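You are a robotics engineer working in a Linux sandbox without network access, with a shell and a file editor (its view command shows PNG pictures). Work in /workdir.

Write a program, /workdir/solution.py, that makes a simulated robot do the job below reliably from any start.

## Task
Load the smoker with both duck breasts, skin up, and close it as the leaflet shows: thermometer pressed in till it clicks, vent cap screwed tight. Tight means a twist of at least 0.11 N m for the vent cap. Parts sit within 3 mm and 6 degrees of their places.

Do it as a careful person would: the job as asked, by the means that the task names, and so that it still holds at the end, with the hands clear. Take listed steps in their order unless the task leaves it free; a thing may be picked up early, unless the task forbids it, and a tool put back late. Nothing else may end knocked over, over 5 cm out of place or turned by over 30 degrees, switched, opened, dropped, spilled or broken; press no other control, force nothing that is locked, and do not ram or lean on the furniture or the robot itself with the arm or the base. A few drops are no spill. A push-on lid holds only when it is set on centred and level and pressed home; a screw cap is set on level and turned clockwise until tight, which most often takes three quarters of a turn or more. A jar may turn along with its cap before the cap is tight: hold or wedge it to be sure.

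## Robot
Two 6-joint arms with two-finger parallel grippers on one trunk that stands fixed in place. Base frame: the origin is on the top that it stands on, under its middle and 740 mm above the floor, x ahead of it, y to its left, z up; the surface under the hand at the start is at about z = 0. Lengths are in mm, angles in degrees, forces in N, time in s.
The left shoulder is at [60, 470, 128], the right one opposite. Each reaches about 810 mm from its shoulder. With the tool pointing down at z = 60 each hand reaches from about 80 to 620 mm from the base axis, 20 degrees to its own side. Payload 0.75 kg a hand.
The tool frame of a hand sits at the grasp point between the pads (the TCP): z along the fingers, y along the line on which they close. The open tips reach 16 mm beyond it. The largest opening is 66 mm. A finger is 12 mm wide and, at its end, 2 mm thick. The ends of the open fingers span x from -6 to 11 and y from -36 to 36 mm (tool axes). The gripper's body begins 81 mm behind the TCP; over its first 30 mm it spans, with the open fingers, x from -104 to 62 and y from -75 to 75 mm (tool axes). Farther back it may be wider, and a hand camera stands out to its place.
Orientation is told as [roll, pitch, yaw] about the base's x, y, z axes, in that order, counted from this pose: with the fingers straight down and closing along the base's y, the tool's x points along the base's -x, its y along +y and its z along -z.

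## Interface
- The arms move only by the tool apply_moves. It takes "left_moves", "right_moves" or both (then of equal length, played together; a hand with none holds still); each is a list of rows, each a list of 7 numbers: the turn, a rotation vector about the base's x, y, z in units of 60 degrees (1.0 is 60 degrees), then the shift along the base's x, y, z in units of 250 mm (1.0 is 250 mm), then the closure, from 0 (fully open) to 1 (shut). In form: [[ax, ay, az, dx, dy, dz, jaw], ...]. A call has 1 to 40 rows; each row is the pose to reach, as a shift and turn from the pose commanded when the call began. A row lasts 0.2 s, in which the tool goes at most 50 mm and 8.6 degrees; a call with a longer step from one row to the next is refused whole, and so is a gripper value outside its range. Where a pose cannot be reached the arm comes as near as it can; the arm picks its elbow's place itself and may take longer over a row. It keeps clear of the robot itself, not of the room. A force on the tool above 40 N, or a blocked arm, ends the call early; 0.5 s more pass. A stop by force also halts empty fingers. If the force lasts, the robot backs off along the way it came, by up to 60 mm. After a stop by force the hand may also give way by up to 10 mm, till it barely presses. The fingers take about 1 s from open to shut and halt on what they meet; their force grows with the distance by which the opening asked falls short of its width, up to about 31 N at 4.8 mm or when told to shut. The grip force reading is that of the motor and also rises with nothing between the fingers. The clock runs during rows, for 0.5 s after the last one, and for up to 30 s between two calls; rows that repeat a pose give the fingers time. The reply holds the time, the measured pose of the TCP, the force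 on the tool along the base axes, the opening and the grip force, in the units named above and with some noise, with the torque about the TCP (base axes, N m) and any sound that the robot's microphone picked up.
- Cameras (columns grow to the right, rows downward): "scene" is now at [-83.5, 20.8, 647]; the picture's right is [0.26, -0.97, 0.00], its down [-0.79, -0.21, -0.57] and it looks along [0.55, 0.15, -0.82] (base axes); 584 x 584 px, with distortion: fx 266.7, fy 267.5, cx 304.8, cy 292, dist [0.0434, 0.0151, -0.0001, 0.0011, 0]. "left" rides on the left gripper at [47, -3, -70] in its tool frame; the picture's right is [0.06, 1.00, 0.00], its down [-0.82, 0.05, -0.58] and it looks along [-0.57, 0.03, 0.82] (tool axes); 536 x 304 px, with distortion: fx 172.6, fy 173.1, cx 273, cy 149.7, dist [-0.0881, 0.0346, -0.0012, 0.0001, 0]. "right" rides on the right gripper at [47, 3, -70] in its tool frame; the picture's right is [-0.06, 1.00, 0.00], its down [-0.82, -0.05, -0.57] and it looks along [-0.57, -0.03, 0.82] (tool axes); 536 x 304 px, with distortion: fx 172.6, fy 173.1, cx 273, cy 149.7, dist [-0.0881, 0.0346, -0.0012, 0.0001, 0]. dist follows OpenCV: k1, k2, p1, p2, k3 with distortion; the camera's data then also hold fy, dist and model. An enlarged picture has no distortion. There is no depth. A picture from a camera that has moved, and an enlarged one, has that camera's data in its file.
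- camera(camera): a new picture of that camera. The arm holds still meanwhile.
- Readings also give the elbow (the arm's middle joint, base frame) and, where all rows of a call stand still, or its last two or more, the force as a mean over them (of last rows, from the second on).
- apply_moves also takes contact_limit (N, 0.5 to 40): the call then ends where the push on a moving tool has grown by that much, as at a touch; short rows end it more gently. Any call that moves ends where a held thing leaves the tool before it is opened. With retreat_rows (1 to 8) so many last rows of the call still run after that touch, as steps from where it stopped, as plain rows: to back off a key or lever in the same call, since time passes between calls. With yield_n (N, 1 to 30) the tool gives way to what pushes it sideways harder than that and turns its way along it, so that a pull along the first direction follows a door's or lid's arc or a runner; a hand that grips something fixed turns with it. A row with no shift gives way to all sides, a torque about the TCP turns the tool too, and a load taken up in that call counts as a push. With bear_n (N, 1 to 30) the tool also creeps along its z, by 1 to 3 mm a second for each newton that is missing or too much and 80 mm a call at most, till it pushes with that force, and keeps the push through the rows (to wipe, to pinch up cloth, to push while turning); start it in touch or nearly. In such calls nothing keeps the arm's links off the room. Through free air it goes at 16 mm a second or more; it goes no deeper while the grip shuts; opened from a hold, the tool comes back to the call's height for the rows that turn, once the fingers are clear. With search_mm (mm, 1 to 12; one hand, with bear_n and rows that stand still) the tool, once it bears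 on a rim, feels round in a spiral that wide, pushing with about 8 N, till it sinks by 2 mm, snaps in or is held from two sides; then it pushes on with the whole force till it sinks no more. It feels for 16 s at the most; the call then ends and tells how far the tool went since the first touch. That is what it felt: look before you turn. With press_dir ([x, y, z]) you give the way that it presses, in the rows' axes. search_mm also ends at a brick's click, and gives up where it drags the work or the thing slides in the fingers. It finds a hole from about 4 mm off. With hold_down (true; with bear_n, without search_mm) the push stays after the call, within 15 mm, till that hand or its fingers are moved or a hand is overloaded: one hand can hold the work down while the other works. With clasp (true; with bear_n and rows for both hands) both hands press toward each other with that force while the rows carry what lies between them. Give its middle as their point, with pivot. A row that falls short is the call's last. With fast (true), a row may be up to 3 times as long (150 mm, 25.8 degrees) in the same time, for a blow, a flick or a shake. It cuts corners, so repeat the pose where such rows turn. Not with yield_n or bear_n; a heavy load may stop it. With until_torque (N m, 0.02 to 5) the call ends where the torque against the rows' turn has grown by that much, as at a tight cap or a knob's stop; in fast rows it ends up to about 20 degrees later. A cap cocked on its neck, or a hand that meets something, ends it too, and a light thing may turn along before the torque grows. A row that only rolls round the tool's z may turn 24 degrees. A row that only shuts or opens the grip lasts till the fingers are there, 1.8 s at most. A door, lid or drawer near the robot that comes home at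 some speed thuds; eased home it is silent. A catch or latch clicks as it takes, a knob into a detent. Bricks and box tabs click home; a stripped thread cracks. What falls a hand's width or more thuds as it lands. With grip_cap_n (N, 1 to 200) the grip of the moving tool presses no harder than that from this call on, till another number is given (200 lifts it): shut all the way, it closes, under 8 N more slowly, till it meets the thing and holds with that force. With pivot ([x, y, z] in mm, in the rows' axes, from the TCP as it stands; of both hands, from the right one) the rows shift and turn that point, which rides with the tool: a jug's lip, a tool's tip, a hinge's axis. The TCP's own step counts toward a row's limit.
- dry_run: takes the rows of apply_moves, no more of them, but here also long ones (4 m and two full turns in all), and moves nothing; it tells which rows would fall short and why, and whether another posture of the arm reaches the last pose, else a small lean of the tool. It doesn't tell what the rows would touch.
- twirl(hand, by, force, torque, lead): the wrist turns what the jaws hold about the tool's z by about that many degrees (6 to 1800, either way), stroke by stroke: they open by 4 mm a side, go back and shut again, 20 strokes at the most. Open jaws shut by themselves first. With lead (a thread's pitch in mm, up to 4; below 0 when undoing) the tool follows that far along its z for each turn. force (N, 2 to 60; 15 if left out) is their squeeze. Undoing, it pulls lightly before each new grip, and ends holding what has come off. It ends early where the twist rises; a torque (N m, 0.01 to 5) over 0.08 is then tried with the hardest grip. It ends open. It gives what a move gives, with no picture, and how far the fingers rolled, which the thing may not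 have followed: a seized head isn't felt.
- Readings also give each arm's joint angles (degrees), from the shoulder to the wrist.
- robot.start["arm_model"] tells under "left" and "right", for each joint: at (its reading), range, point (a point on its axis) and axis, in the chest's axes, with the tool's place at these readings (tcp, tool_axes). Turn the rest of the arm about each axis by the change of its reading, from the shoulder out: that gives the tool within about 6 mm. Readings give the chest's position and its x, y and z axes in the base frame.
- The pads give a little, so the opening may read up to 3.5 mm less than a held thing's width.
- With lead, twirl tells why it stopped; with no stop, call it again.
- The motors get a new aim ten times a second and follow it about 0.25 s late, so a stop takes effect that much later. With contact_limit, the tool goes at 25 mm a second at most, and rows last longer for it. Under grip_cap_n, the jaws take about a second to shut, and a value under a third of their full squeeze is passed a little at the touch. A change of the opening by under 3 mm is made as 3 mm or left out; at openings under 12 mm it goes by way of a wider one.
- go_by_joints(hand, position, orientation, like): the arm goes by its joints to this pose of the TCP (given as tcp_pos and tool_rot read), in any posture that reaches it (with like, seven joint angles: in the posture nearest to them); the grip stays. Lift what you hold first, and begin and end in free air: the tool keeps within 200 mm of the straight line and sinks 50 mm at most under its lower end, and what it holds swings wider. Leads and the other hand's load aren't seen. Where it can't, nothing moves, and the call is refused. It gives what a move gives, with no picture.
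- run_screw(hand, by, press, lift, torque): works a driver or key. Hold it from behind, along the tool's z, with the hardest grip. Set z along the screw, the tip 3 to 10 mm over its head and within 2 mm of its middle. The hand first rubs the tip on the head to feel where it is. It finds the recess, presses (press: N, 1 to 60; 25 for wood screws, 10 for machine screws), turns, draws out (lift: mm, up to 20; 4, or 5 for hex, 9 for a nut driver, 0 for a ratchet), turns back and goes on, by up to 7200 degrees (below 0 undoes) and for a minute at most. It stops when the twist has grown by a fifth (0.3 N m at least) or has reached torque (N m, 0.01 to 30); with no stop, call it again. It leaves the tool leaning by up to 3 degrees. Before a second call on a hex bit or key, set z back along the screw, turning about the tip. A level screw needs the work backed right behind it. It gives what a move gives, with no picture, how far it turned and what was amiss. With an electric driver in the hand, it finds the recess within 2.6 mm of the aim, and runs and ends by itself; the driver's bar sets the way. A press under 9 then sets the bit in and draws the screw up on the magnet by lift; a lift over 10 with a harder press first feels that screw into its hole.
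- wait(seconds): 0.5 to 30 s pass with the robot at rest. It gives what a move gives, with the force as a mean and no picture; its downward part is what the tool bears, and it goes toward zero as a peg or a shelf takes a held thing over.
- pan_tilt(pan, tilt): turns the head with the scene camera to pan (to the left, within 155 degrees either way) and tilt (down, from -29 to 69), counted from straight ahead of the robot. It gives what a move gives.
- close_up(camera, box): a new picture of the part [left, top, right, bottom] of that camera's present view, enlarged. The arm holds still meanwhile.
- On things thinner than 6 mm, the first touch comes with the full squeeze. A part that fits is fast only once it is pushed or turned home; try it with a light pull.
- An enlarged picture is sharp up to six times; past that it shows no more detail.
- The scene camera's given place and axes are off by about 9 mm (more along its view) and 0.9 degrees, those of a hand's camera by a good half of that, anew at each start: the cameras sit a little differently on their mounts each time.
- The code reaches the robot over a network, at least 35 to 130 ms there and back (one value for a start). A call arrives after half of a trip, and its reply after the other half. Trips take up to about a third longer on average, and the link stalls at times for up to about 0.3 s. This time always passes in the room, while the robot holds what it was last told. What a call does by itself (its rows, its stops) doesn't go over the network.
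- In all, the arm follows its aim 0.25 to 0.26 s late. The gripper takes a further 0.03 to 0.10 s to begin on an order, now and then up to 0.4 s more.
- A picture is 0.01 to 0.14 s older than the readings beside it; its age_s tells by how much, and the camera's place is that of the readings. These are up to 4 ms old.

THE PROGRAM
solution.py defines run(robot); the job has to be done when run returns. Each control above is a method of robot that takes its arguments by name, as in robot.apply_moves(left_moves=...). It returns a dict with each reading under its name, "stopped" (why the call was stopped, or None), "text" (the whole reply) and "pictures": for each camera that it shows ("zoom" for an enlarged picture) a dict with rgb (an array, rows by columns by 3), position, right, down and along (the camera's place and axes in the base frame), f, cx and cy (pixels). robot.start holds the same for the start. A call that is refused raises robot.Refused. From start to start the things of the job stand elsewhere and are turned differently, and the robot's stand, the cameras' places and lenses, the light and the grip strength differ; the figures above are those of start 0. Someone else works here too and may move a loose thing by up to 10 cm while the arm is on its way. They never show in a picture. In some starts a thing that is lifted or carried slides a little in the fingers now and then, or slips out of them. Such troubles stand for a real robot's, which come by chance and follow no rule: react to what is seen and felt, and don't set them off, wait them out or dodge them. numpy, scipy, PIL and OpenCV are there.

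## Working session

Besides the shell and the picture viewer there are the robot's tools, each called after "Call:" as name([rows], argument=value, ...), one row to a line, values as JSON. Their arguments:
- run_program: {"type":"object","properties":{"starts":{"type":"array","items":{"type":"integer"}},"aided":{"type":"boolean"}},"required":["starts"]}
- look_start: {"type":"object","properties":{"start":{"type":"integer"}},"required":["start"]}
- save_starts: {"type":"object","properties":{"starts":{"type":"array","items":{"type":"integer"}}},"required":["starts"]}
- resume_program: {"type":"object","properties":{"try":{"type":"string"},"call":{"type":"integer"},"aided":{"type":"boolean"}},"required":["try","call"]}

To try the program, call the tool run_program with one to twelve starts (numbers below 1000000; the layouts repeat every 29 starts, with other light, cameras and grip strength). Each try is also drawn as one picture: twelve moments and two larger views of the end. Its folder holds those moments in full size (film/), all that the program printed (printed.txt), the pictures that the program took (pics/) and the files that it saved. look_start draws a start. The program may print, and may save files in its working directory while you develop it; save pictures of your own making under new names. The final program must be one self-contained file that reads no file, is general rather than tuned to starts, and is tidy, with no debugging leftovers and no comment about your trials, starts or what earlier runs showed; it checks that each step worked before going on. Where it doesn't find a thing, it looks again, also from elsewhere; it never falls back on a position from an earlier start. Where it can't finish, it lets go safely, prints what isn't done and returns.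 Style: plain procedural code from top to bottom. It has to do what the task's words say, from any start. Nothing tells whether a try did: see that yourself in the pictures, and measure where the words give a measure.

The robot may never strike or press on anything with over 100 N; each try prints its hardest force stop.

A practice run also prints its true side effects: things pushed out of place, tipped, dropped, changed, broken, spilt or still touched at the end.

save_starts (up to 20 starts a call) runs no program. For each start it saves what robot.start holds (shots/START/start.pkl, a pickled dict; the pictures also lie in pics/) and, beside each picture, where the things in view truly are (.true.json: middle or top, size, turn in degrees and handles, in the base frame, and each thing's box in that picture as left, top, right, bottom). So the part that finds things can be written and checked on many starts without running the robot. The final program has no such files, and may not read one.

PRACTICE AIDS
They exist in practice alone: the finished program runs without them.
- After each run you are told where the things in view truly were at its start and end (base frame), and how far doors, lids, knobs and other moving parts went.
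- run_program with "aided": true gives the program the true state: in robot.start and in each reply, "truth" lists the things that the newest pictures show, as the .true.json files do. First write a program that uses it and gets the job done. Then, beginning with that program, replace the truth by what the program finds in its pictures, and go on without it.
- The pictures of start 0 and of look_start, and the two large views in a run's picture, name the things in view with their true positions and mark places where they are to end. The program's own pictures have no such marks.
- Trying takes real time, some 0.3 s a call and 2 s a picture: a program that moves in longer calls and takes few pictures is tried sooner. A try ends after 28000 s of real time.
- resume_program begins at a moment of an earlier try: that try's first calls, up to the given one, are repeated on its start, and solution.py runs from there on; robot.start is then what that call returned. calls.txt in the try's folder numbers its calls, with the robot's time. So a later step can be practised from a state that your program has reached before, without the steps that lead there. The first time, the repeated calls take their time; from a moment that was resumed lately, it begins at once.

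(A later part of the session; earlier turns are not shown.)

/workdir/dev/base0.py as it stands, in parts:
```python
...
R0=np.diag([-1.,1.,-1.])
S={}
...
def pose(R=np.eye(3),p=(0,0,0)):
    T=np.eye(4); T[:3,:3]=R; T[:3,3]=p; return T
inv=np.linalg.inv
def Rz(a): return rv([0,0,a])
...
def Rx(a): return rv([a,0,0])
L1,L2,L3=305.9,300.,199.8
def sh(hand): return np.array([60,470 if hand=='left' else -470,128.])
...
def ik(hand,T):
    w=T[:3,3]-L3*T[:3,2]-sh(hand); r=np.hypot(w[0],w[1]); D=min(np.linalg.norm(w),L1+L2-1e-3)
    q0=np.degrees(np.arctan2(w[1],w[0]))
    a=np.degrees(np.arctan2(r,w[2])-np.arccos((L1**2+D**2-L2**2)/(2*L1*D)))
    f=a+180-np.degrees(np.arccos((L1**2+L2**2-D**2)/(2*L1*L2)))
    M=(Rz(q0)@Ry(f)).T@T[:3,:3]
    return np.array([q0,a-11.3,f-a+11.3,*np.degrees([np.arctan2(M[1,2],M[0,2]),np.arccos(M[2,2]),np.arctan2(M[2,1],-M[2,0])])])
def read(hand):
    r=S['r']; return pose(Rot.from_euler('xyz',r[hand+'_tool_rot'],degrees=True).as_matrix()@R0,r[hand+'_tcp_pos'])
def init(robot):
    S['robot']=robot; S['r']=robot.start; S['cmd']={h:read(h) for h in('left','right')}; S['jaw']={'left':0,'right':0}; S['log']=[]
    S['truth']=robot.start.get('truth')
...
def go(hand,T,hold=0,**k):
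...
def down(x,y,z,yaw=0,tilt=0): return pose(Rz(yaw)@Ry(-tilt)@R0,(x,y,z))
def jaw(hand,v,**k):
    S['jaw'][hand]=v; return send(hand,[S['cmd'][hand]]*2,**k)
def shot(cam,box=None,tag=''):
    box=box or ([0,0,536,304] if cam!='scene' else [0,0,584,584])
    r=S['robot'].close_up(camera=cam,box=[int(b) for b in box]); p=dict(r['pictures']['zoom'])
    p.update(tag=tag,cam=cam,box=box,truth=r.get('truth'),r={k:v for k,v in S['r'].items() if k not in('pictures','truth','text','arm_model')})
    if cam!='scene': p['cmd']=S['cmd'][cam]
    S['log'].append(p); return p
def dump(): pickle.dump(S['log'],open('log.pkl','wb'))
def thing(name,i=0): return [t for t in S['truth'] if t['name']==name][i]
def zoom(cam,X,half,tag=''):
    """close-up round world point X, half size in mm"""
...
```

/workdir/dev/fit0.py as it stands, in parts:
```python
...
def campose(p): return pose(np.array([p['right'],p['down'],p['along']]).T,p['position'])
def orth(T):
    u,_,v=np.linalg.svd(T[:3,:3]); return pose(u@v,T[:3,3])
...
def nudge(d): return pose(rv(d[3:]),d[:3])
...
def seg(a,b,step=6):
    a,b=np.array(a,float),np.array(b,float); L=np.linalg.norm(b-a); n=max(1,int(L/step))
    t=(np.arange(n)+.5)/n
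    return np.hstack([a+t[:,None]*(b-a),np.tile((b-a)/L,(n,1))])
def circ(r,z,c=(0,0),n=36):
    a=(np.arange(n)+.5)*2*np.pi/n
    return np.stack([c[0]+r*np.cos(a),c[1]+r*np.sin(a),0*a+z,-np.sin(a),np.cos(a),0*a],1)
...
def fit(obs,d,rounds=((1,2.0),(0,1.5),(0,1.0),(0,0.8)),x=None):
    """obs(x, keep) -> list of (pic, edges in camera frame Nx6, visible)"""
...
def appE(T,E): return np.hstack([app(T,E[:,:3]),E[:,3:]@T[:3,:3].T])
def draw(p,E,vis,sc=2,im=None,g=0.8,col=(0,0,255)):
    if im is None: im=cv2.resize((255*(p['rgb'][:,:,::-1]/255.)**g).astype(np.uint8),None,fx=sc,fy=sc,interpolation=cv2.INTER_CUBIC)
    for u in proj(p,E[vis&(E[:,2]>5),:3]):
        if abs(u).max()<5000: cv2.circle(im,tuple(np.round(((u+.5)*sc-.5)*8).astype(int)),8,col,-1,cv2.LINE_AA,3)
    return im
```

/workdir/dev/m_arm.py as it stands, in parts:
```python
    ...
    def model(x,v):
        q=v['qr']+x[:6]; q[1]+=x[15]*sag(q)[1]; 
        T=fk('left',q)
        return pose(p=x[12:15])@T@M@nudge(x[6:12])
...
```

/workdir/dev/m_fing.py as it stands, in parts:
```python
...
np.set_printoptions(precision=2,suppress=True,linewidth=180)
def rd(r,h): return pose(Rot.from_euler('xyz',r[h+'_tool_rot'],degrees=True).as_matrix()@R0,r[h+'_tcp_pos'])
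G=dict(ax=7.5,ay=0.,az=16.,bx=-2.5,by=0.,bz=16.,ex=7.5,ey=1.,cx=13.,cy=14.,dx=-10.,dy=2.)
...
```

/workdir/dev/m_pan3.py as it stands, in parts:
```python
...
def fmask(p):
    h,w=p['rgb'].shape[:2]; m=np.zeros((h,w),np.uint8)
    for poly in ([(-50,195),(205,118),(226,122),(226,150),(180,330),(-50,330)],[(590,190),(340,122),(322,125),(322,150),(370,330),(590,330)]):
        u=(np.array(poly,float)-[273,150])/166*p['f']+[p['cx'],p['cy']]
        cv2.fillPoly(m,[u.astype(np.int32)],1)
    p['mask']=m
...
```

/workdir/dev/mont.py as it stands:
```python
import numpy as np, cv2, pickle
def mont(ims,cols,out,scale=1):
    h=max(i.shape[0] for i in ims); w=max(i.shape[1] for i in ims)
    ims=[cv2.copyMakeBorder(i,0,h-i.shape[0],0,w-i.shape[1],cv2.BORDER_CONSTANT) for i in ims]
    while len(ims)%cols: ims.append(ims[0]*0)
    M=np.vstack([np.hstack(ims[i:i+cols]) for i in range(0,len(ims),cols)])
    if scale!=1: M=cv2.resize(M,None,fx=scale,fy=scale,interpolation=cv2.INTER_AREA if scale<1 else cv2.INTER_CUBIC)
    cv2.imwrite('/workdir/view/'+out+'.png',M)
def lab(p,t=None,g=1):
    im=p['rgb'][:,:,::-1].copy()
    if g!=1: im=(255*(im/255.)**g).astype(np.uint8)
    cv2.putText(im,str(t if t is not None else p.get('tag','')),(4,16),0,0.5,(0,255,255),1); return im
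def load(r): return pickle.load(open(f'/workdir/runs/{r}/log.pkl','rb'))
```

View /workdir/view/a.png

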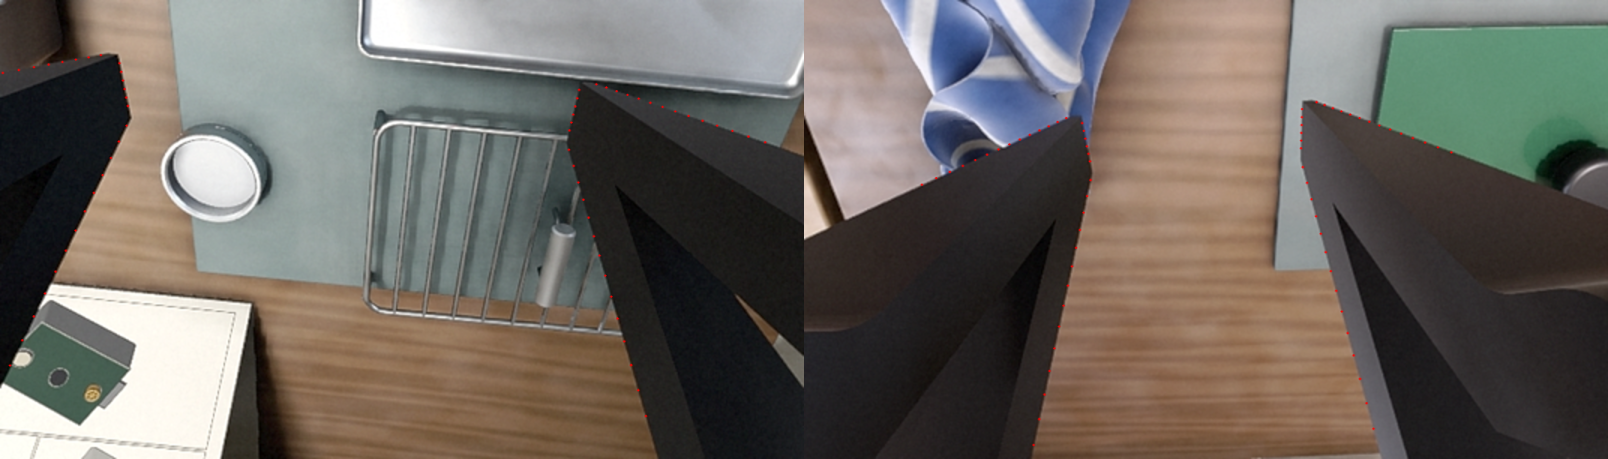

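```bash
cd /workdir; df -h . | tail -1; du -sh runs/007_start16; ls runs/007_start16/pics | sed -n '5,12p'
python3 - <<'EOF'
s=open('/workdir/dev/base0.py').read()
s=s.replace("    S['log'].append(p); return p","    S['log'].append({k:v for k,v in p.items() if k!='rgb'}); return p")
open('/workdir/dev/base0.py','w').write(s)
s=open('/workdir/dev/mont.py').read()
s+='''
import glob
def load2(r):
    L=load(r); F=sorted(glob.glob(f'/workdir/runs/{r}/pics/*_zoom.png'),key=lambda f:int(f.split('/')[-1].split('_')[0]))
    assert len(F)==len(L),(len(F),len(L))
    for p,f in zip(L,F): p['file']=f
    return L
def pic(p):
    p=dict(p); p['rgb']=cv2.imread(p['file'])[:,:,::-1].copy(); return p
'''
open('/workdir/dev/mont.py','w').write(s)
EOF
cat > solution.py <<'EOF'
import sys; sys.path.insert(0,'/workdir/dev')
from base0 import *
def ok(h,T):
    w=np.linalg.norm(T[:3,3]-L3*T[:3,2]-sh(h)); q=ik(h,T)
    return 200<w<592 and q[1]<68 and abs(q[3])<100 and 15<q[4]<122 and abs(q[5])<165 and abs(q[0])<125 and q[2]<170
def run(robot):
    init(robot)
    rng=np.random.default_rng(int(abs(robot.start['left_wrist_force'][0]*1000+robot.start['left_tcp_pos'][0]*10)))
    park=lambda h: down(260,480 if h=='left' else -480,290)
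    for h in('left','right'): go(h,park(h))
    for h in('left','right'):
        for j in (0,0.6):
            r=jaw(h,j); shot(h,tag='fing'); shot(h,[170,90,375,207],'fingz')
        jaw(h,0)
    p=shot('scene',tag='wide'); S['truth']=p['truth']
    p0=robot.start['pictures']['scene']; C=pose(np.array([p0['right'],p0['down'],p0['along']]).T,p0['position'])
    X=np.array([[x,y,z,1] for x,z in((0,0),(590,70)) for y in(-600,0,740)])@inv(C).T; u=X[:,:2]/X[:,2:3]*p0['f']+[p0['cx'],p0['cy']]
    lo=np.clip(u.min(0),0,584); hi=np.clip(u.max(0),0,584); size=p0['f']*0.8; n=np.ceil((hi-lo-10)/(size-10)).astype(int)
    for y in np.linspace(lo[1],hi[1]-size,n[1]):
        for x in np.linspace(lo[0],hi[0]-size,n[0]): shot('scene',[x,y,x+size,y+size],'tile')
    pan=np.array(thing('smoker pan')['centre']); zoom('scene',pan,165,'scenepan')
    for h in('left','right'):
        for t in S['truth']:
            n=t['name']; c=np.array(t['centre'])
            if 'towel' in n or 'leaflet' in n or 'board' in n: continue
            if n!='smoker pan' and (h=='left')!=(n in('steel cup','oak chip puck','drip tray','wire rack')): continue
            top=t['foot_top_z'][1]; near=np.hypot(*(c-pan)[:2])<235 and n!='smoker pan'
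            for k in range(60):
                yaw=rng.uniform(-150,150); tilt=rng.choice([0,0,25]) if k<30 else 25
                if 'duck' in n: yaw=t['yaw']+90+180*rng.integers(-1,1)
                if 'wire' in n: yaw=t['yaw']+90+180*rng.integers(-1,1)
                G=down(c[0],c[1],top+8,yaw,tilt); Ts=[pose(p=(0,0,d))@G for d in(110,max(35,125-top) if near else max(35,(105 if tilt else 90)-top) if abs(c[1])>400 and h=='right' or c[0]<150 else 35)]
                if n=='smoker pan': Ts=[pose(p=(0,0,d))@G for d in(90,50)]
                up=Ts[0].copy(); up[2,3]=max(up[2,3],185)
                if all(ok(h,T) for T in Ts+[up]): break
            else: continue
            go(h,up)
            for T in Ts:
                go(h,T,hold=1); shot(h,tag=n)
                if max(t['size'])<130: zoom(h,c,max(t['size'])*0.6+25,n+'z')
            go(h,up)
        go(h,park(h))
    dump()
EOF
```

```text
/dev/vda        252G  2.0G   80G   3% /
142M	runs/007_start16
000_scene.json
000_scene.png
005_zoom.json
005_zoom.png
006_zoom.json
006_zoom.png
008_zoom.json
008_zoom.png
```

Call:
run_program(starts=[29,31,33,34,35,36,39,43,44,46,54,55], aided=true)

```text
start 29: the program ran to its end; ended at 84 s after 102 calls; force stops 0; side effects: none; picture: runs/008_start29/film.png
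truly, at the start (base frame, mm): smoker pan middle [319.0, 218.0, 47.0], turned -89.0 degrees; steel cup middle [227.0, 439.0, 17.0], turned -53.0 degrees; oak chip puck middle [381.0, 404.0, 19.0], turned 178.0 degrees; drip tray middle [239.0, 620.0, 20.0], turned 90.0 degrees; wire rack middle [460.0, 610.0, 37.0], turned -90.0 degrees; duck breast middle [132.0, -14.0, 13.0], turned 147.0 degrees; duck breast middle [280.0, -155.0, 22.0], turned -93.0 degrees; smoker lid middle [443.0, -90.0, 29.0], turned -90.0 degrees; dial thermometer middle [238.0, -226.0, 34.0], turned -90.0 degrees; vent cap middle [314.0, 14.0, 18.0], turned -3.0 degrees; blue tea towel middle [324.0, -389.0, 27.0], its own corners [[218.0, -320.0, 1.0], [353.0, -393.0, 1.0], [464.0, -375.0, 4.0], [229.0, -360.0, 38.0]], 15% lying open; duck board middle [373.0, -110.0, 22.0], turned -90.0 degrees; rack board middle [373.0, 565.0, 5.0], turned -90.0 degrees; smoker leaflet middle [643.0, 220.0, 133.0], turned -90.0 degrees
truly, at the end (base frame, mm): smoker pan middle [319.0, 218.0, 47.0], turned -89.0 degrees; steel cup middle [227.0, 439.0, 17.0], turned -53.0 degrees; oak chip puck middle [381.0, 404.0, 19.0], turned 178.0 degrees; drip tray middle [239.0, 620.0, 20.0], turned 90.0 degrees; wire rack middle [460.0, 610.0, 37.0], turned -90.0 degrees; duck breast middle [132.0, -14.0, 13.0], turned 147.0 degrees; duck breast middle [280.0, -155.0, 22.0], turned -93.0 degrees; smoker lid middle [443.0, -90.0, 29.0], turned -90.0 degrees; dial thermometer middle [238.0, -226.0, 34.0], turned -90.0 degrees; vent cap middle [314.0, 14.0, 18.0], turned -3.0 degrees; blue tea towel middle [324.0, -389.0, 27.0], its own corners [[218.0, -320.0, 1.0], [353.0, -393.0, 1.0], [464.0, -375.0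, 4.0], [229.0, -360.0, 38.0]], 15% lying open; rack board middle [373.0, 565.0, 5.0], turned -90.0 degrees

start 31: the program ran to its end; ended at 101 s after 105 calls; force stops 0; side effects: none; picture: runs/008_start31/film.png
truly, at the start (base frame, mm): smoker pan middle [386.0, 74.0, 47.0], turned -90.0 degrees; steel cup middle [263.0, 285.0, 17.0], turned -90.0 degrees; oak chip puck middle [457.0, 293.0, 19.0], turned -101.0 degrees; drip tray middle [295.0, 460.0, 20.0], turned -90.0 degrees; wire rack middle [460.0, 460.0, 37.0], turned -90.0 degrees; duck breast middle [100.0, -114.0, 13.0], turned 0.0 degrees; duck breast middle [280.0, -305.0, 22.0], turned -93.0 degrees; smoker lid middle [493.0, -291.0, 29.0], turned 13.0 degrees; dial thermometer middle [296.0, -470.0, 27.0], turned -130.0 degrees; vent cap middle [134.0, -333.0, 9.0], turned 116.0 degrees; duck board middle [373.0, -260.0, 22.0], turned -90.0 degrees; rack board middle [373.0, 415.0, 5.0], turned -90.0 degrees; smoker leaflet middle [651.0, 86.0, 133.0], turned -90.0 degrees
truly, at the end (base frame, mm): smoker pan middle [386.0, 74.0, 47.0], turned -90.0 degrees; steel cup middle [330.0, 308.0, 17.0], turned -89.0 degrees; oak chip puck middle [457.0, 293.0, 19.0], turned -101.0 degrees; drip tray middle [295.0, 460.0, 20.0], turned -90.0 degrees; wire rack middle [460.0, 460.0, 37.0], turned -90.0 degrees; duck breast middle [100.0, -114.0, 13.0], turned 0.0 degrees; duck breast middle [280.0, -305.0, 22.0], turned -93.0 degrees; smoker lid middle [493.0, -291.0, 29.0], turned 13.0 degrees; dial thermometer middle [296.0, -470.0, 27.0], turned -130.0 degrees; vent cap middle [134.0, -333.0, 9.0], turned 116.0 degrees; blue tea towel middle [324.0, -539.0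, 26.0], its own corners [[218.0, -470.0, 1.0], [353.0, -544.0, 1.0], [463.0, -526.0, 4.0], [229.0, -509.0, 37.0]], 15% lying open; rack board middle [373.0, 415.0, 5.0], turned -90.0 degrees; duck board middle [373.0, -260.0, 22.0], turned -90.0 degrees

start 33: the program ran to its end; ended at 89 s after 106 calls; force stops 0; side effects: none; picture: runs/008_start33/film.png
truly, at the start (base frame, mm): smoker pan middle [333.0, 65.0, 47.0], turned -155.0 degrees; steel cup middle [294.0, 300.0, 17.0], turned -89.0 degrees; oak chip puck middle [431.0, 294.0, 19.0], turned -98.0 degrees; drip tray middle [296.0, 476.0, 20.0], turned -93.0 degrees; wire rack middle [460.0, 460.0, 37.0], turned -90.0 degrees; duck breast middle [199.0, -296.0, 19.0], turned -73.0 degrees; duck breast middle [315.0, -337.0, 22.0], turned 6.0 degrees; smoker lid middle [443.0, -249.0, 29.0], turned -89.0 degrees; dial thermometer middle [233.0, -377.0, 22.0], turned -16.0 degrees; vent cap middle [260.0, -122.0, 18.0], turned -74.0 degrees; duck board middle [374.0, -270.0, 22.0], turned -89.0 degrees; rack board middle [373.0, 415.0, 5.0], turned -90.0 degrees; smoker leaflet middle [646.0, 106.0, 133.0], turned -90.0 degrees
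truly, at the end (base frame, mm): smoker pan middle [333.0, 65.0, 47.0], turned -155.0 degrees; steel cup middle [294.0, 300.0, 17.0], turned -89.0 degrees; oak chip puck middle [431.0, 294.0, 19.0], turned -98.0 degrees; drip tray middle [296.0, 476.0, 20.0], turned -93.0 degrees; wire rack middle [460.0, 460.0, 37.0], turned -90.0 degrees; duck breast middle [199.0, -296.0, 19.0], turned -73.0 degrees; duck breast middle [315.0, -337.0, 22.0], turned 6.0 degrees; smoker lid middle [443.0, -249.0, 29.0], turned -89.0 degrees; dial thermometer middle [233.0, -377.0, 22.0], turned -16.0 degrees; vent cap middle [260.0, -122.0, 18.0], turned -74.0 degrees; blue tea towel middle [324.0, -539.0, 27.0], its own corners [[218.0, -469.0, 1.0], [353.0, -543.0, 1.0], [464.0, -525.0, 4.0], [230.0, -510.0, 38.0]], 15% lying open; rack board middle [373.0, 415.0, 5.0], turned -90.0 degrees; duck board middle [374.0, -270.0, 22.0], turned -89.0 degrees

start 34: the program ran to its end; ended at 96 s after 108 calls; force stops 0; side effects: none; picture: runs/008_start34/film.png
truly, at the start (base frame, mm): smoker pan middle [324.0, -90.0, 47.0], turned -1.0 degrees; steel cup middle [386.0, 205.0, 17.0], turned -172.0 degrees; oak chip puck middle [181.0, 180.0, 19.0], turned 92.0 degrees; drip tray middle [245.0, 360.0, 20.0], turned -90.0 degrees; wire rack middle [410.0, 360.0, 37.0], turned -90.0 degrees; duck breast middle [151.0, -226.0, 20.0], turned 85.0 degrees; duck breast middle [265.0, -447.0, 22.0], turned -1.0 degrees; smoker lid middle [451.0, -389.0, 29.0], turned -102.0 degrees; dial thermometer middle [280.0, -314.0, 22.0], turned 96.0 degrees; vent cap middle [20.0, -275.0, 9.0], turned 73.0 degrees; duck board middle [323.0, -360.0, 22.0], turned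 -90.0 degrees; smoker leaflet middle [593.0, -24.0, 133.0], turned -91.0 degrees; rack board middle [323.0, 315.0, 5.0], turned -90.0 degrees
truly, at the end (base frame, mm): smoker pan middle [324.0, -90.0, 47.0], turned -1.0 degrees; steel cup middle [386.0, 205.0, 17.0], turned -172.0 degrees; oak chip puck middle [181.0, 180.0, 19.0], turned 92.0 degrees; drip tray middle [245.0, 360.0, 20.0], turned -90.0 degrees; wire rack middle [410.0, 360.0, 37.0], turned -90.0 degrees; duck breast middle [151.0, -226.0, 20.0], turned 85.0 degrees; duck breast middle [265.0, -447.0, 22.0], turned -1.0 degrees; smoker lid middle [451.0, -389.0, 29.0], turned -102.0 degrees; dial thermometer middle [280.0, -314.0, 22.0], turned 96.0 degrees; vent cap middle [20.0, -275.0, 9.0], turned 73.0 degrees; blue tea towel middle [274.0, -639.0, 27.0], its own corners [[168.0, -570.0, 1.0], [303.0, -643.0, 1.0], [414.0, -625.0, 4.0], [179.0, -610.0, 38.0]], 15% lying open; duck board middle [323.0, -360.0, 22.0], turned -90.0 degrees; rack board middle [323.0, 315.0, 5.0], turned -90.0 degrees

start 35: the program ran to its end; ended at 108 s after 105 calls; force stops 0; side effects: none; picture: runs/008_start35/film.png
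truly, at the start (base frame, mm): smoker pan middle [337.0, 217.0, 47.0], turned -145.0 degrees; steel cup middle [220.0, 425.0, 17.0], turned 9.0 degrees; oak chip puck middle [455.0, 449.0, 19.0], turned 50.0 degrees; drip tray middle [252.0, 629.0, 20.0], turned -60.0 degrees; wire rack middle [460.0, 610.0, 37.0], turned -90.0 degrees; duck breast middle [280.0, -65.0, 22.0], turned -85.0 degrees; duck breast middle [172.0, -174.0, 18.0], turned 101.0 degrees; smoker lid middle [443.0, -90.0, 29.0], turned -90.0 degrees; dial thermometer middle [349.0, -321.0, 25.0], turned 169.0 degrees; vent cap middle [73.0, -58.0, 9.0], turned 63.0 degrees; blue tea towel middle [324.0, -389.0, 27.0], its own corners [[218.0, -320.0, 1.0], [353.0, -393.0, 1.0], [464.0, -375.0, 4.0], [229.0, -360.0, 38.0]], 15% lying open; rack board middle [373.0, 565.0, 5.0], turned -90.0 degrees; duck board middle [373.0, -110.0, 22.0], turned -90.0 degrees
truly, at the end (base frame, mm): smoker pan middle [337.0, 217.0, 47.0], turned -145.0 degrees; steel cup middle [220.0, 425.0, 17.0], turned 9.0 degrees; oak chip puck middle [455.0, 449.0, 19.0], turned 50.0 degrees; drip tray middle [252.0, 629.0, 20.0], turned -60.0 degrees; wire rack middle [460.0, 610.0, 37.0], turned -90.0 degrees; duck breast middle [280.0, -65.0, 22.0], turned -85.0 degrees; duck breast middle [172.0, -174.0, 18.0], turned 101.0 degrees; smoker lid middle [443.0, -90.0, 29.0], turned -90.0 degrees; dial thermometer middle [349.0, -321.0, 25.0], turned 169.0 degrees; vent cap middle [73.0, -58.0, 9.0], turned 63.0 degrees; blue tea towel middle [324.0, -389.0, 27.0], its own corners [[218.0, -320.0, 1.0], [353.0, -393.0, 1.0], [464.0, -375.0, 4.0], [229.0, -360.0, 38.0]], 15% lying open; rack board middle [373.0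, 565.0, 5.0], turned -90.0 degrees

start 36: the program ran to its end; ended at 90 s after 101 calls; force stops 0; side effects: none; picture: runs/008_start36/film.png
truly, at the start (base frame, mm): smoker pan middle [352.0, 121.0, 47.0], turned -156.0 degrees; steel cup middle [227.0, 335.0, 17.0], turned 62.0 degrees; oak chip puck middle [414.0, 305.0, 19.0], turned -158.0 degrees; drip tray middle [295.0, 510.0, 20.0], turned -90.0 degrees; wire rack middle [460.0, 510.0, 37.0], turned -90.0 degrees; duck breast middle [146.0, -105.0, 13.0], turned -169.0 degrees; duck breast middle [133.0, -290.0, 13.0], turned -24.0 degrees; smoker lid middle [523.0, -221.0, 29.0], turned 8.0 degrees; dial thermometer middle [349.0, -216.0, 22.0], turned -44.0 degrees; vent cap middle [325.0, -151.0, 18.0], turned -158.0 degrees; duck board middle [373.0, -210.0, 22.0], turned -90.0 degrees; rack board middle [373.0, 465.0, 5.0], turned -90.0 degrees; smoker leaflet middle [648.0, 131.0, 133.0], turned -90.0 degrees
truly, at the end (base frame, mm): smoker pan middle [352.0, 121.0, 47.0], turned -156.0 degrees; steel cup middle [227.0, 335.0, 17.0], turned 62.0 degrees; oak chip puck middle [414.0, 305.0, 19.0], turned -158.0 degrees; drip tray middle [295.0, 510.0, 20.0], turned -90.0 degrees; wire rack middle [460.0, 510.0, 37.0], turned -90.0 degrees; duck breast middle [146.0, -105.0, 13.0], turned -169.0 degrees; duck breast middle [133.0, -290.0, 13.0], turned -24.0 degrees; smoker lid middle [523.0, -221.0, 29.0], turned 8.0 degrees; dial thermometer middle [349.0, -216.0, 22.0], turned -44.0 degrees; vent cap middle [325.0, -151.0, 18.0], turned -158.0 degrees; blue tea towel middle [324.0, -489.0, 27.0], its own corners [[218.0, -420.0, 1.0], [353.0, -493.0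, 1.0], [464.0, -475.0, 4.0], [229.0, -460.0, 38.0]], 15% lying open; rack board middle [373.0, 465.0, 5.0], turned -90.0 degrees; duck board middle [373.0, -210.0, 22.0], turned -90.0 degrees

start 39: the program ran to its end; ended at 104 s after 110 calls; force stops 0; side effects: none; picture: runs/008_start39/film.png
truly, at the start (base frame, mm): smoker pan middle [315.0, -21.0, 47.0], turned 168.0 degrees; steel cup middle [253.0, 178.0, 13.0], turned -173.0 degrees; oak chip puck middle [423.0, 189.0, 15.0], turned 125.0 degrees; drip tray middle [293.0, 410.0, 20.0], turned -90.0 degrees; wire rack middle [458.0, 411.0, 37.0], turned -90.0 degrees; duck breast middle [268.0, -267.0, 22.0], turned -82.0 degrees; duck breast middle [272.0, -357.0, 22.0], turned -90.0 degrees; smoker lid middle [432.0, -283.0, 29.0], turned -87.0 degrees; dial thermometer middle [259.0, -433.0, 35.0], turned -87.0 degrees; vent cap middle [271.0, -204.0, 18.0], turned 104.0 degrees; duck board middle [363.0, -307.0, 22.0], turned -87.0 degrees; smoker leaflet middle [643.0, 20.0, 133.0], turned -90.0 degrees; rack board middle [371.0, 366.0, 5.0], turned -90.0 degrees
truly, at the end (base frame, mm): smoker pan middle [315.0, -21.0, 47.0], turned 168.0 degrees; steel cup middle [253.0, 178.0, 13.0], turned -173.0 degrees; oak chip puck middle [423.0, 189.0, 15.0], turned 125.0 degrees; drip tray middle [293.0, 410.0, 20.0], turned -90.0 degrees; wire rack middle [458.0, 411.0, 37.0], turned -90.0 degrees; duck breast middle [268.0, -267.0, 22.0], turned -82.0 degrees; duck breast middle [272.0, -357.0, 22.0], turned -90.0 degrees; smoker lid middle [432.0, -283.0, 29.0], turned -87.0 degrees; dial thermometer middle [259.0, -433.0, 35.0], turned -87.0 degrees; vent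 cap middle [271.0, -204.0, 18.0], turned 104.0 degrees; blue tea towel middle [324.0, -589.0, 27.0], its own corners [[218.0, -520.0, 1.0], [353.0, -593.0, 1.0], [464.0, -575.0, 4.0], [229.0, -560.0, 38.0]], 15% lying open; rack board middle [371.0, 366.0, 5.0], turned -90.0 degrees; duck board middle [363.0, -307.0, 22.0], turned -87.0 degrees

start 43: the program ran to its end; ended at 96 s after 107 calls; force stops 0; side effects: none; picture: runs/008_start43/film.png
truly, at the start (base frame, mm): smoker pan middle [353.0, 0.0, 47.0], turned 25.0 degrees; steel cup middle [218.0, 225.0, 17.0], turned -167.0 degrees; oak chip puck middle [348.0, 196.0, 16.0], turned -125.0 degrees; drip tray middle [288.0, 414.0, 20.0], turned -90.0 degrees; wire rack middle [453.0, 415.0, 37.0], turned -90.0 degrees; duck breast middle [266.0, -215.0, 22.0], turned 122.0 degrees; duck breast middle [280.0, -355.0, 22.0], turned -93.0 degrees; smoker lid middle [443.0, -290.0, 29.0], turned -90.0 degrees; dial thermometer middle [280.0, -434.0, 34.0], turned -152.0 degrees; vent cap middle [86.0, -263.0, 9.0], turned -15.0 degrees; duck board middle [373.0, -310.0, 22.0], turned -90.0 degrees; rack board middle [366.0, 370.0, 5.0], turned -90.0 degrees; smoker leaflet middle [644.0, 31.0, 133.0], turned -90.0 degrees; blue tea towel middle [324.0, -589.0, 27.0], its own corners [[218.0, -520.0, 1.0], [353.0, -593.0, 1.0], [464.0, -575.0, 4.0], [229.0, -560.0, 38.0]], 15% lying open
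truly, at the end (base frame, mm): smoker pan middle [353.0, 0.0, 47.0], turned 25.0 degrees; steel cup middle [218.0, 225.0, 17.0], turned -167.0 degrees; oak chip puck middle [348.0, 196.0, 16.0], turned -125.0 degrees; drip tray middle [288.0, 414.0, 20.0], turned -90.0 degrees; wire rack middle [453.0, 415.0, 37.0], turned -90.0 degrees; duck breast middle [266.0, -215.0, 22.0], turned 121.0 degrees; duck breast middle [291.0, -327.0, 22.0], turned -94.0 degrees; smoker lid middle [443.0, -290.0, 29.0], turned -90.0 degrees; dial thermometer middle [280.0, -434.0, 34.0], turned -152.0 degrees; vent cap middle [86.0, -263.0, 9.0], turned -15.0 degrees; blue tea towel middle [324.0, -589.0, 27.0], its own corners [[218.0, -520.0, 1.0], [353.0, -593.0, 1.0], [464.0, -575.0, 4.0], [229.0, -560.0, 38.0]], 15% lying open; rack board middle [366.0, 370.0, 5.0], turned -90.0 degrees; duck board middle [373.0, -310.0, 22.0], turned -90.0 degrees

start 44: the program ran to its end; ended at 101 s after 103 calls; force stops 0; side effects: none; picture: runs/008_start44/film.png
truly, at the start (base frame, mm): smoker pan middle [308.0, 220.0, 47.0], turned -90.0 degrees; steel cup middle [455.0, 352.0, 8.0], turned -38.0 degrees; oak chip puck middle [294.0, 429.0, 19.0], turned -96.0 degrees; drip tray middle [240.0, 614.0, 20.0], turned 100.0 degrees; wire rack middle [445.0, 599.0, 37.0], turned -99.0 degrees; duck breast middle [254.0, -65.0, 22.0], turned -80.0 degrees; duck breast middle [263.0, -155.0, 22.0], turned -88.0 degrees; smoker lid middle [419.0, -75.0, 29.0], turned -85.0 degrees; dial thermometer middle [253.0, -231.0, 35.0], turned -85.0 degrees; vent cap middle [295.0, 6.0, 18.0], turned 82.0 degrees; blue tea towel middle [324.0, -389.0, 27.0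], its own corners [[218.0, -320.0, 1.0], [353.0, -393.0, 1.0], [464.0, -375.0, 4.0], [229.0, -360.0, 38.0]], 15% lying open; rack board middle [352.0, 568.0, 5.0], turned -99.0 degrees; smoker leaflet middle [643.0, 220.0, 133.0], turned -90.0 degrees; duck board middle [351.0, -101.0, 22.0], turned -85.0 degrees
truly, at the end (base frame, mm): smoker pan middle [308.0, 220.0, 47.0], turned -90.0 degrees; steel cup middle [455.0, 352.0, 8.0], turned -38.0 degrees; oak chip puck middle [294.0, 429.0, 19.0], turned -96.0 degrees; drip tray middle [240.0, 614.0, 20.0], turned 100.0 degrees; wire rack middle [445.0, 599.0, 37.0], turned -99.0 degrees; duck breast middle [254.0, -65.0, 22.0], turned -80.0 degrees; duck breast middle [263.0, -155.0, 22.0], turned -88.0 degrees; smoker lid middle [419.0, -75.0, 29.0], turned -85.0 degrees; dial thermometer middle [253.0, -231.0, 35.0], turned -85.0 degrees; vent cap middle [295.0, 6.0, 18.0], turned 82.0 degrees; blue tea towel middle [324.0, -389.0, 27.0], its own corners [[218.0, -320.0, 1.0], [353.0, -393.0, 1.0], [464.0, -375.0, 4.0], [229.0, -360.0, 38.0]], 15% lying open; rack board middle [352.0, 568.0, 5.0], turned -99.0 degrees

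start 46: the program ran to its end; ended at 98 s after 108 calls; force stops 0; side effects: none; picture: runs/008_start46/film.png
truly, at the start (base frame, mm): smoker pan middle [372.0, 65.0, 47.0], turned -15.0 degrees; steel cup middle [263.0, 235.0, 17.0], turned -90.0 degrees; oak chip puck middle [341.0, 224.0, 19.0], turned -164.0 degrees; drip tray middle [295.0, 410.0, 20.0], turned -90.0 degrees; wire rack middle [460.0, 410.0, 37.0], turned -90.0 degrees; duck breast middle [280.0, -265.0, 22.0], turned -85.0 degrees; duck breast middle [280.0, -355.0, 22.0], turned -93.0 degrees; smoker lid middle [523.0, -329.0, 29.0], turned -12.0 degrees; dial thermometer middle [263.0, -430.0, 35.0], turned -90.0 degrees; vent cap middle [219.0, -168.0, 15.0], turned 30.0 degrees; duck board middle [373.0, -310.0, 22.0], turned -90.0 degrees; rack board middle [373.0, 365.0, 5.0], turned -90.0 degrees; smoker leaflet middle [643.0, 20.0, 133.0], turned -90.0 degrees
truly, at the end (base frame, mm): smoker pan middle [372.0, 65.0, 47.0], turned -15.0 degrees; steel cup middle [263.0, 235.0, 17.0], turned -90.0 degrees; oak chip puck middle [341.0, 224.0, 19.0], turned -164.0 degrees; drip tray middle [295.0, 410.0, 20.0], turned -90.0 degrees; wire rack middle [460.0, 410.0, 37.0], turned -90.0 degrees; duck breast middle [340.0, -202.0, 22.0], turned -86.0 degrees; duck breast middle [280.0, -355.0, 22.0], turned -93.0 degrees; smoker lid middle [523.0, -329.0, 29.0], turned -12.0 degrees; dial thermometer middle [263.0, -430.0, 35.0], turned -90.0 degrees; vent cap middle [219.0, -168.0, 15.0], turned 30.0 degrees; blue tea towel middle [324.0, -589.0, 27.0], its own corners [[218.0, -520.0, 1.0], [353.0, -593.0, 1.0], [464.0, -575.0, 4.0], [229.0, -560.0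, 38.0]], 15% lying open; rack board middle [373.0, 365.0, 5.0], turned -90.0 degrees; duck board middle [373.0, -310.0, 22.0], turned -90.0 degrees

start 54: the program ran to its end; ended at 99 s after 108 calls; force stops 0; side effects: none; picture: runs/008_start54/film.png
truly, at the start (base frame, mm): smoker pan middle [326.0, 85.0, 47.0], turned -175.0 degrees; steel cup middle [291.0, 298.0, 14.0], turned -154.0 degrees; oak chip puck middle [395.0, 300.0, 17.0], turned -165.0 degrees; drip tray middle [294.0, 518.0, 20.0], turned -92.0 degrees; wire rack middle [459.0, 514.0, 37.0], turned -92.0 degrees; duck breast middle [125.0, -157.0, 13.0], turned 158.0 degrees; duck breast middle [280.0, -255.0, 22.0], turned -93.0 degrees; smoker lid middle [509.0, -257.0, 27.0], turned 103.0 degrees; dial thermometer middle [274.0, -342.0, 35.0], turned -100.0 degrees; vent cap middle [127.0, -285.0, 9.0], turned -170.0 degrees; duck board middle [373.0, -210.0, 22.0], turned -90.0 degrees; smoker leaflet middle [643.0, 120.0, 133.0], turned -90.0 degrees; rack board middle [371.0, 471.0, 5.0], turned -92.0 degrees
truly, at the end (base frame, mm): smoker pan middle [326.0, 85.0, 47.0], turned -175.0 degrees; steel cup middle [291.0, 298.0, 14.0], turned -154.0 degrees; oak chip puck middle [395.0, 300.0, 17.0], turned -165.0 degrees; drip tray middle [294.0, 518.0, 20.0], turned -92.0 degrees; wire rack middle [459.0, 514.0, 37.0], turned -92.0 degrees; duck breast middle [125.0, -157.0, 13.0], turned 158.0 degrees; duck breast middle [280.0, -255.0, 22.0], turned -93.0 degrees; smoker lid middle [509.0, -257.0, 27.0], turned 103.0 degrees; dial thermometer middle [274.0, -342.0, 35.0], turned -100.0 degrees; vent cap middle [127.0, -285.0, 9.0], turned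 -170.0 degrees; blue tea towel middle [324.0, -489.0, 27.0], its own corners [[218.0, -420.0, 1.0], [353.0, -493.0, 1.0], [464.0, -475.0, 4.0], [229.0, -460.0, 38.0]], 15% lying open; rack board middle [371.0, 471.0, 5.0], turned -92.0 degrees; duck board middle [373.0, -210.0, 22.0], turned -90.0 degrees

start 55: the program ran to its end; ended at 103 s after 109 calls; force stops 0; side effects: none; picture: runs/008_start55/film.png
truly, at the start (base frame, mm): smoker pan middle [371.0, 27.0, 47.0], turned -7.0 degrees; steel cup middle [236.0, 219.0, 17.0], turned 19.0 degrees; oak chip puck middle [397.0, 225.0, 19.0], turned 175.0 degrees; drip tray middle [295.0, 410.0, 20.0], turned -90.0 degrees; wire rack middle [460.0, 410.0, 37.0], turned -90.0 degrees; duck breast middle [280.0, -265.0, 22.0], turned -85.0 degrees; duck breast middle [280.0, -355.0, 22.0], turned -93.0 degrees; smoker lid middle [443.0, -290.0, 29.0], turned -90.0 degrees; dial thermometer middle [292.0, -523.0, 27.0], turned 141.0 degrees; vent cap middle [168.0, -205.0, 9.0], turned 105.0 degrees; duck board middle [373.0, -310.0, 22.0], turned -90.0 degrees; rack board middle [373.0, 365.0, 5.0], turned -90.0 degrees; smoker leaflet middle [644.0, 57.0, 133.0], turned -90.0 degrees
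truly, at the end (base frame, mm): smoker pan middle [371.0, 27.0, 47.0], turned -7.0 degrees; steel cup middle [236.0, 219.0, 17.0], turned 19.0 degrees; oak chip puck middle [397.0, 225.0, 19.0], turned 175.0 degrees; drip tray middle [295.0, 410.0, 20.0], turned -90.0 degrees; wire rack middle [460.0, 410.0, 37.0], turned -90.0 degrees; duck breast middle [280.0, -265.0, 22.0], turned -85.0 degrees; duck breast middle [280.0, -355.0, 22.0], turned -93.0 degrees; smoker lid middle [443.0, -290.0, 29.0], turned -90.0 degrees; dial thermometer middle [292.0, -523.0, 27.0], turned 141.0 degrees; vent cap middle [168.0, -205.0, 9.0], turned 105.0 degrees; blue tea towel middle [324.0, -590.0, 26.0], its own corners [[220.0, -520.0, 1.0], [353.0, -594.0, 1.0], [463.0, -576.0, 4.0], [228.0, -561.0, 37.0]], 15% lying open; rack board middle [373.0, 365.0, 5.0], turned -90.0 degrees; duck board middle [373.0, -310.0, 22.0], turned -90.0 degrees
```

```bash
cd /workdir
cd dev; cat > m_parts.py <<'EOF'
# measure part dimensions from several hand-camera views tied together by the arm readings
from fit0 import *
from mont import *
import sys
np.set_printoptions(precision=2,suppress=True,linewidth=180)
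def rd(r,h): return pose(Rot.from_euler('xyz',r[h+'_tool_rot'],degrees=True).as_matrix()@R0,r[h+'_tcp_pos'])
def near(e,eye,c=(0,0),m=0.15):
    n=e[:,:2]-c; d=eye[:2]-e[:,:2]; return (n*d).sum(1)>m*np.linalg.norm(n,axis=1)*np.linalg.norm(d,axis=1)
def sil(r,z0,z1,eye,c=(0,0),n=5):
    d=eye[:2]-c; D=max(np.linalg.norm(d),r+1e-3); a=np.arctan2(d[1],d[0]); b=np.arccos(r/D)
    return np.vstack([seg((c[0]+r*np.cos(t),c[1]+r*np.sin(t),z0),(c[0]+r*np.cos(t),c[1]+r*np.sin(t),z1),abs(z1-z0)/(n+.5)) for t in(a-b,a+b)])
def sg(a,b,n): return seg(a,b,np.linalg.norm(np.subtract(a,b))/(n+.5))
def wire(a,b,r,eye,n):
    e=sg(a,b,n); u=np.cross(e[:,3:],eye-e[:,:3]); u/=np.linalg.norm(u,axis=1)[:,None]; return np.vstack([e+np.c_[s*r*u,0*u] for s in(-1,1)])
def pack(*a): return np.vstack([e for e,v in a]),np.concatenate([np.ones(len(e),bool)&v for e,v in a])
def cup(G,eye):
    f=circ(G['rf'],G['zf']); b=circ(28,G['zb'])
    return pack((circ(28,15.7),True),(circ(G['ri'],G['zi']),True),(f,~near(f,eye,m=-.15)),(b,near(b,eye)),(sil(28,1,15,eye),True))
def puck(G,eye):
    t=circ(G['r'],G['h']); b=circ(G['r'],0.); return pack((t,True),(b,near(b,eye)),(sil(G['r'],1,18,eye),True))
def cap(G,eye):
    t=circ(G['r'],G['h']); b=circ(16,0.)
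    return pack((t,~near(t,eye)),(b,near(b,eye)),(sil(16,1,14,eye),True),*[(circ(G['rd'],17,G['R']*np.array([np.cos(a),np.sin(a)]),8),True) for a in np.radians(np.arange(6)*60+30)])
def rect(a,b,z,m=10,n=14): return np.vstack([e for s in(-1,1) for e in(sg((-a+m,s*b,z),(a-m,s*b,z),n),sg((s*a,-b+m,z),(s*a,b-m,z),n))])
def rnear(e,eye):
    n=np.abs(e[:,[4,3]])*np.sign(e[:,:2]); return (n*(eye[:2]-e[:,:2])).sum(1)>0
def tray(G,eye):
    t=circ(G['kr'],G['kh']); b=circ(G['kr'],G['fz']); o=rect(G['a'],G['b'],G['h']); f=rect(G['a']-G['tf'],G['b']-G['tf'],G['fz']); g=rect(G['a']-G['tb'],G['b']-G['tb'],0)
    return pack((o,True),(rect(G['a']-G['t'],G['b']-G['t'],G['h']),True),(f,~rnear(f,eye)),(g,rnear(g,eye)),(t,~near(t,eye)),(b,near(b,eye)),(sil(G['kr'],3,19,eye),True))
def rack(G,eye):
    a,b,z=G['a'],G['b'],G['z']; E=[]
    for s in(-1,1):
        E+=[wire((-a+12,s*b,z),(a-12,s*b,z),G['r'],eye,12),wire((s*a,-b+12,z),(s*a,b-12,z),G['r'],eye,10)]
        for t in(-1,1): E+=[wire((s*G['lx'],t*G['ly'],2),(s*G['lx'],t*G['ly'],z-4),2,eye,3)]
    for i in range(10): E+=[wire(((i-4.5)*G['p'],-55,G['zw']),((i-4.5)*G['p'],55,G['zw']),G['rw'],eye,5)]
    E+=[wire((0,-20,G['hz']),(0,20,G['hz']),G['hr'],eye,12)]
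    return pack((np.vstack(E),True))
def lid(G,eye):
    k=circ(G['kr'],G['kh']); kb=circ(G['kr'],G['z']); n=(-G['nx'],0); g=(G['gx'],0); nb=circ(G['no'],G['z'],n,16); gb=circ(G['go'],G['z'],g,16); lo=rect(120,82.5,G['zl'])
    return pack((rect(120,82.5,G['z']),True),(lo,rnear(lo,eye)),(k,~near(k,eye)),(kb,near(kb,eye)),(sil(G['kr'],G['z']+2,G['kh']-2,eye),True),(circ(G['no'],G['nz'],n,16),True),(circ(G['ni'],G['nz'],n,16),True),(nb,near(nb,eye,n)),(circ(G['go'],G['gz'],g,16),True),(circ(G['gi'],G['gz'],g,12),True),(gb,near(gb,eye,g)))
def therm(G,eye):
    t=circ(22,49.7); b=circ(22,G['zb']); up=eye[2]>50; dn=eye[2]<G['zb']; c=circ(G['rc'],G['zc'],n=20)
    return pack((t,near(t,eye)|up),(b,near(b,eye)|dn),(circ(G['rf'],G['zf']),up),(circ(1.5,50,n=8),up),(sil(22,G['zb'],49,eye),True),(c,dn),(sil(G['rs'],6,30,eye,n=10),dn),(sg((0,0,0),(G['rs'],0,5),3),False))
P={'steel cup':(cup,dict(ri=24.5,zi=14.,rf=24.5,zf=3.,zb=0.)),'oak chip puck':(puck,dict(r=23.5,h=18.5)),'vent cap':(cap,dict(r=15.5,h=16.,rd=2.,R=8.)),
'drip tray':(tray,dict(a=113.,b=75.5,h=9.,t=2.,tf=4.,tb=1.,fz=1.5,kr=7.,kh=20.)),'wire rack':(rack,dict(a=99.5,b=63.,z=22.,r=2.,lx=94.,ly=57.,p=18.,zw=22.,rw=1.2,hz=50.,hr=6.)),
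'smoker lid':(lid,dict(z=16.,zl=13.,kr=18.,kh=37.,nx=88.,gx=98.,no=10.,ni=6.,nz=27.,go=9.,gi=3.,gz=20.)),'dial thermometer':(therm,dict(zb=39.,rf=20.,zf=50.,rc=9.,zc=34.,rs=2.5))}
name=sys.argv[1]; model,G=P[name]; views=[]
from m_pan3 import fmask
runs=sys.argv[2].split(',')
for run in runs:
    L=load(run) if run[:3]<'008' else load2(run)
    for i,p in enumerate(L):
        if p['tag']==name:
            t=[t for t in p['truth'] if t['name']==name]
            if not t or t[0]['tilt'] not in(0,180): continue
            t=t[0]; T0=pose(Rz(t['yaw'])@Rx(t['tilt']),t['centre'])@pose(p=(0,0,-t['size'][2]/2))
            ps=[L[i+1]] if L[i+1]['tag']==name+'z' else []
            if max(t['size'])>100: ps+=[p]
            if not ps: continue
            ps=[q if 'rgb' in q else pic(q) for q in ps]
            for q in ps: fmask(q)
            views.append(dict(ps=ps,T0=T0,C=orth(campose(p))))
sc=np.array([7,7,7,2,2,2.])
def vobs(v,x,g):
    T=inv(v['C'])@v['T0']@nudge(x*sc); E,vis=model(g,inv(T)[:3,3]); return [(p,appE(T,E),vis) for p in v['ps']]
def sweep(v):
    best=None
    for dx in(-12,0,12):
        for dy in(-12,0,12):
            x,q,_,n=fit(lambda x:vobs(v,x,G),6,rounds=((1,3),(1,2),(0,1.5)),x=np.array([dx/7,dy/7,0,0,0,0]))
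            if best is None or q>best[1]: best=x,q
    return best
for it in range(3):
    for v in views:
        if it==0: v['x'],v['q']=sweep(v)
        else: v['x'],v['q'],_,n=fit(lambda x:vobs(v,x,G),6,rounds=((1,2),(0,1.5),(0,1)),x=v['x'])
    qm=np.median([v['q'] for v in views]); good=[v for v in views if v['q']>qm-.08][:14]
    keys=list(G); nk=len(keys)
    def obs(x):
        g={k:G[k]+x[i]*2 for i,k in enumerate(keys)}
        return sum((vobs(v,x[nk+6*i:nk+6*i+6],g) for i,v in enumerate(good)),[])
    x,q,_,n=fit(obs,nk+6*len(good),rounds=((0,3),(0,2),(0,1.5),(0,1)),x=np.concatenate([np.zeros(nk)]+[v['x'] for v in good]))
    G.update({k:round(float(G[k]+x[i]*2),2) for i,k in enumerate(keys)})
    for i,v in enumerate(good): v['x']=x[nk+6*i:nk+6*i+6]
print(name,G,round(q,2),len(good),'meanz',np.mean([v['x'][2]*7 for v in good]).round(1))
pickle.dump([draw(*vobs(v,v['x'],G)[-1]) for v in good],open('/tmp/'+name.split()[-1]+'.pkl','wb'))
EOF
export OMP_NUM_THREADS=1 OPENBLAS_NUM_THREADS=1
R=007_start18,007_start21,007_start16
(for n in "steel cup" "oak chip puck" "vent cap" "dial thermometer"; do python3 m_parts.py "$n" $R; done) & (for n in "drip tray" "wire rack" "smoker lid"; do python3 m_parts.py "$n" $R; done); wait
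python3 -c "
from mont import *
g=lambda n,i:pickle.load(open(f'/tmp/{n}.pkl','rb'))[i]
mont([g('cup',5),g('thermometer',2),g('tray',3),g('rack',3),g('lid',2),g('cap',5)],2,'a',0.75)"
```

```text
steel cup {'ri': 24.47, 'zi': 14.9, 'rf': 24.49, 'zf': 5.17, 'zb': 1.3} 0.8 12 meanz -1.0
oak chip puck {'r': 23.34, 'h': 15.41} 0.8 12 meanz 1.8
drip tray {'a': 112.93, 'b': 74.89, 'h': 10.89, 't': 1.62, 'tf': 3.85, 'tb': 1.23, 'fz': 3.27, 'kr': 8.86, 'kh': 19.58} 0.7 14 meanz 1.1
vent cap {'r': 16.03, 'h': 15.66, 'rd': 2.15, 'R': 5.95} 0.48 12 meanz -2.5
dial thermometer {'zb': 39.09, 'rf': 19.77, 'zf': 50.75, 'rc': 8.96, 'zc': 32.59, 'rs': 2.44} 0.72 6 meanz 3.8
wire rack {'a': 99.39, 'b': 63.56, 'z': 23.25, 'r': 1.11, 'lx': 99.1, 'ly': 55.11, 'p': 18.13, 'zw': 23.5, 'rw': 1.33, 'hz': 51.35, 'hr': 5.72} 0.69 14 meanz 1.0
smoker lid {'z': 10.72, 'zl': 11.83, 'kr': 18.52, 'kh': 36.8, 'nx': 88.28, 'gx': 98.51, 'no': 10.43, 'ni': 6.22, 'nz': 24.9, 'go': 10.08, 'gi': 2.59, 'gz': 16.48} 0.69 14 meanz -2.7
```

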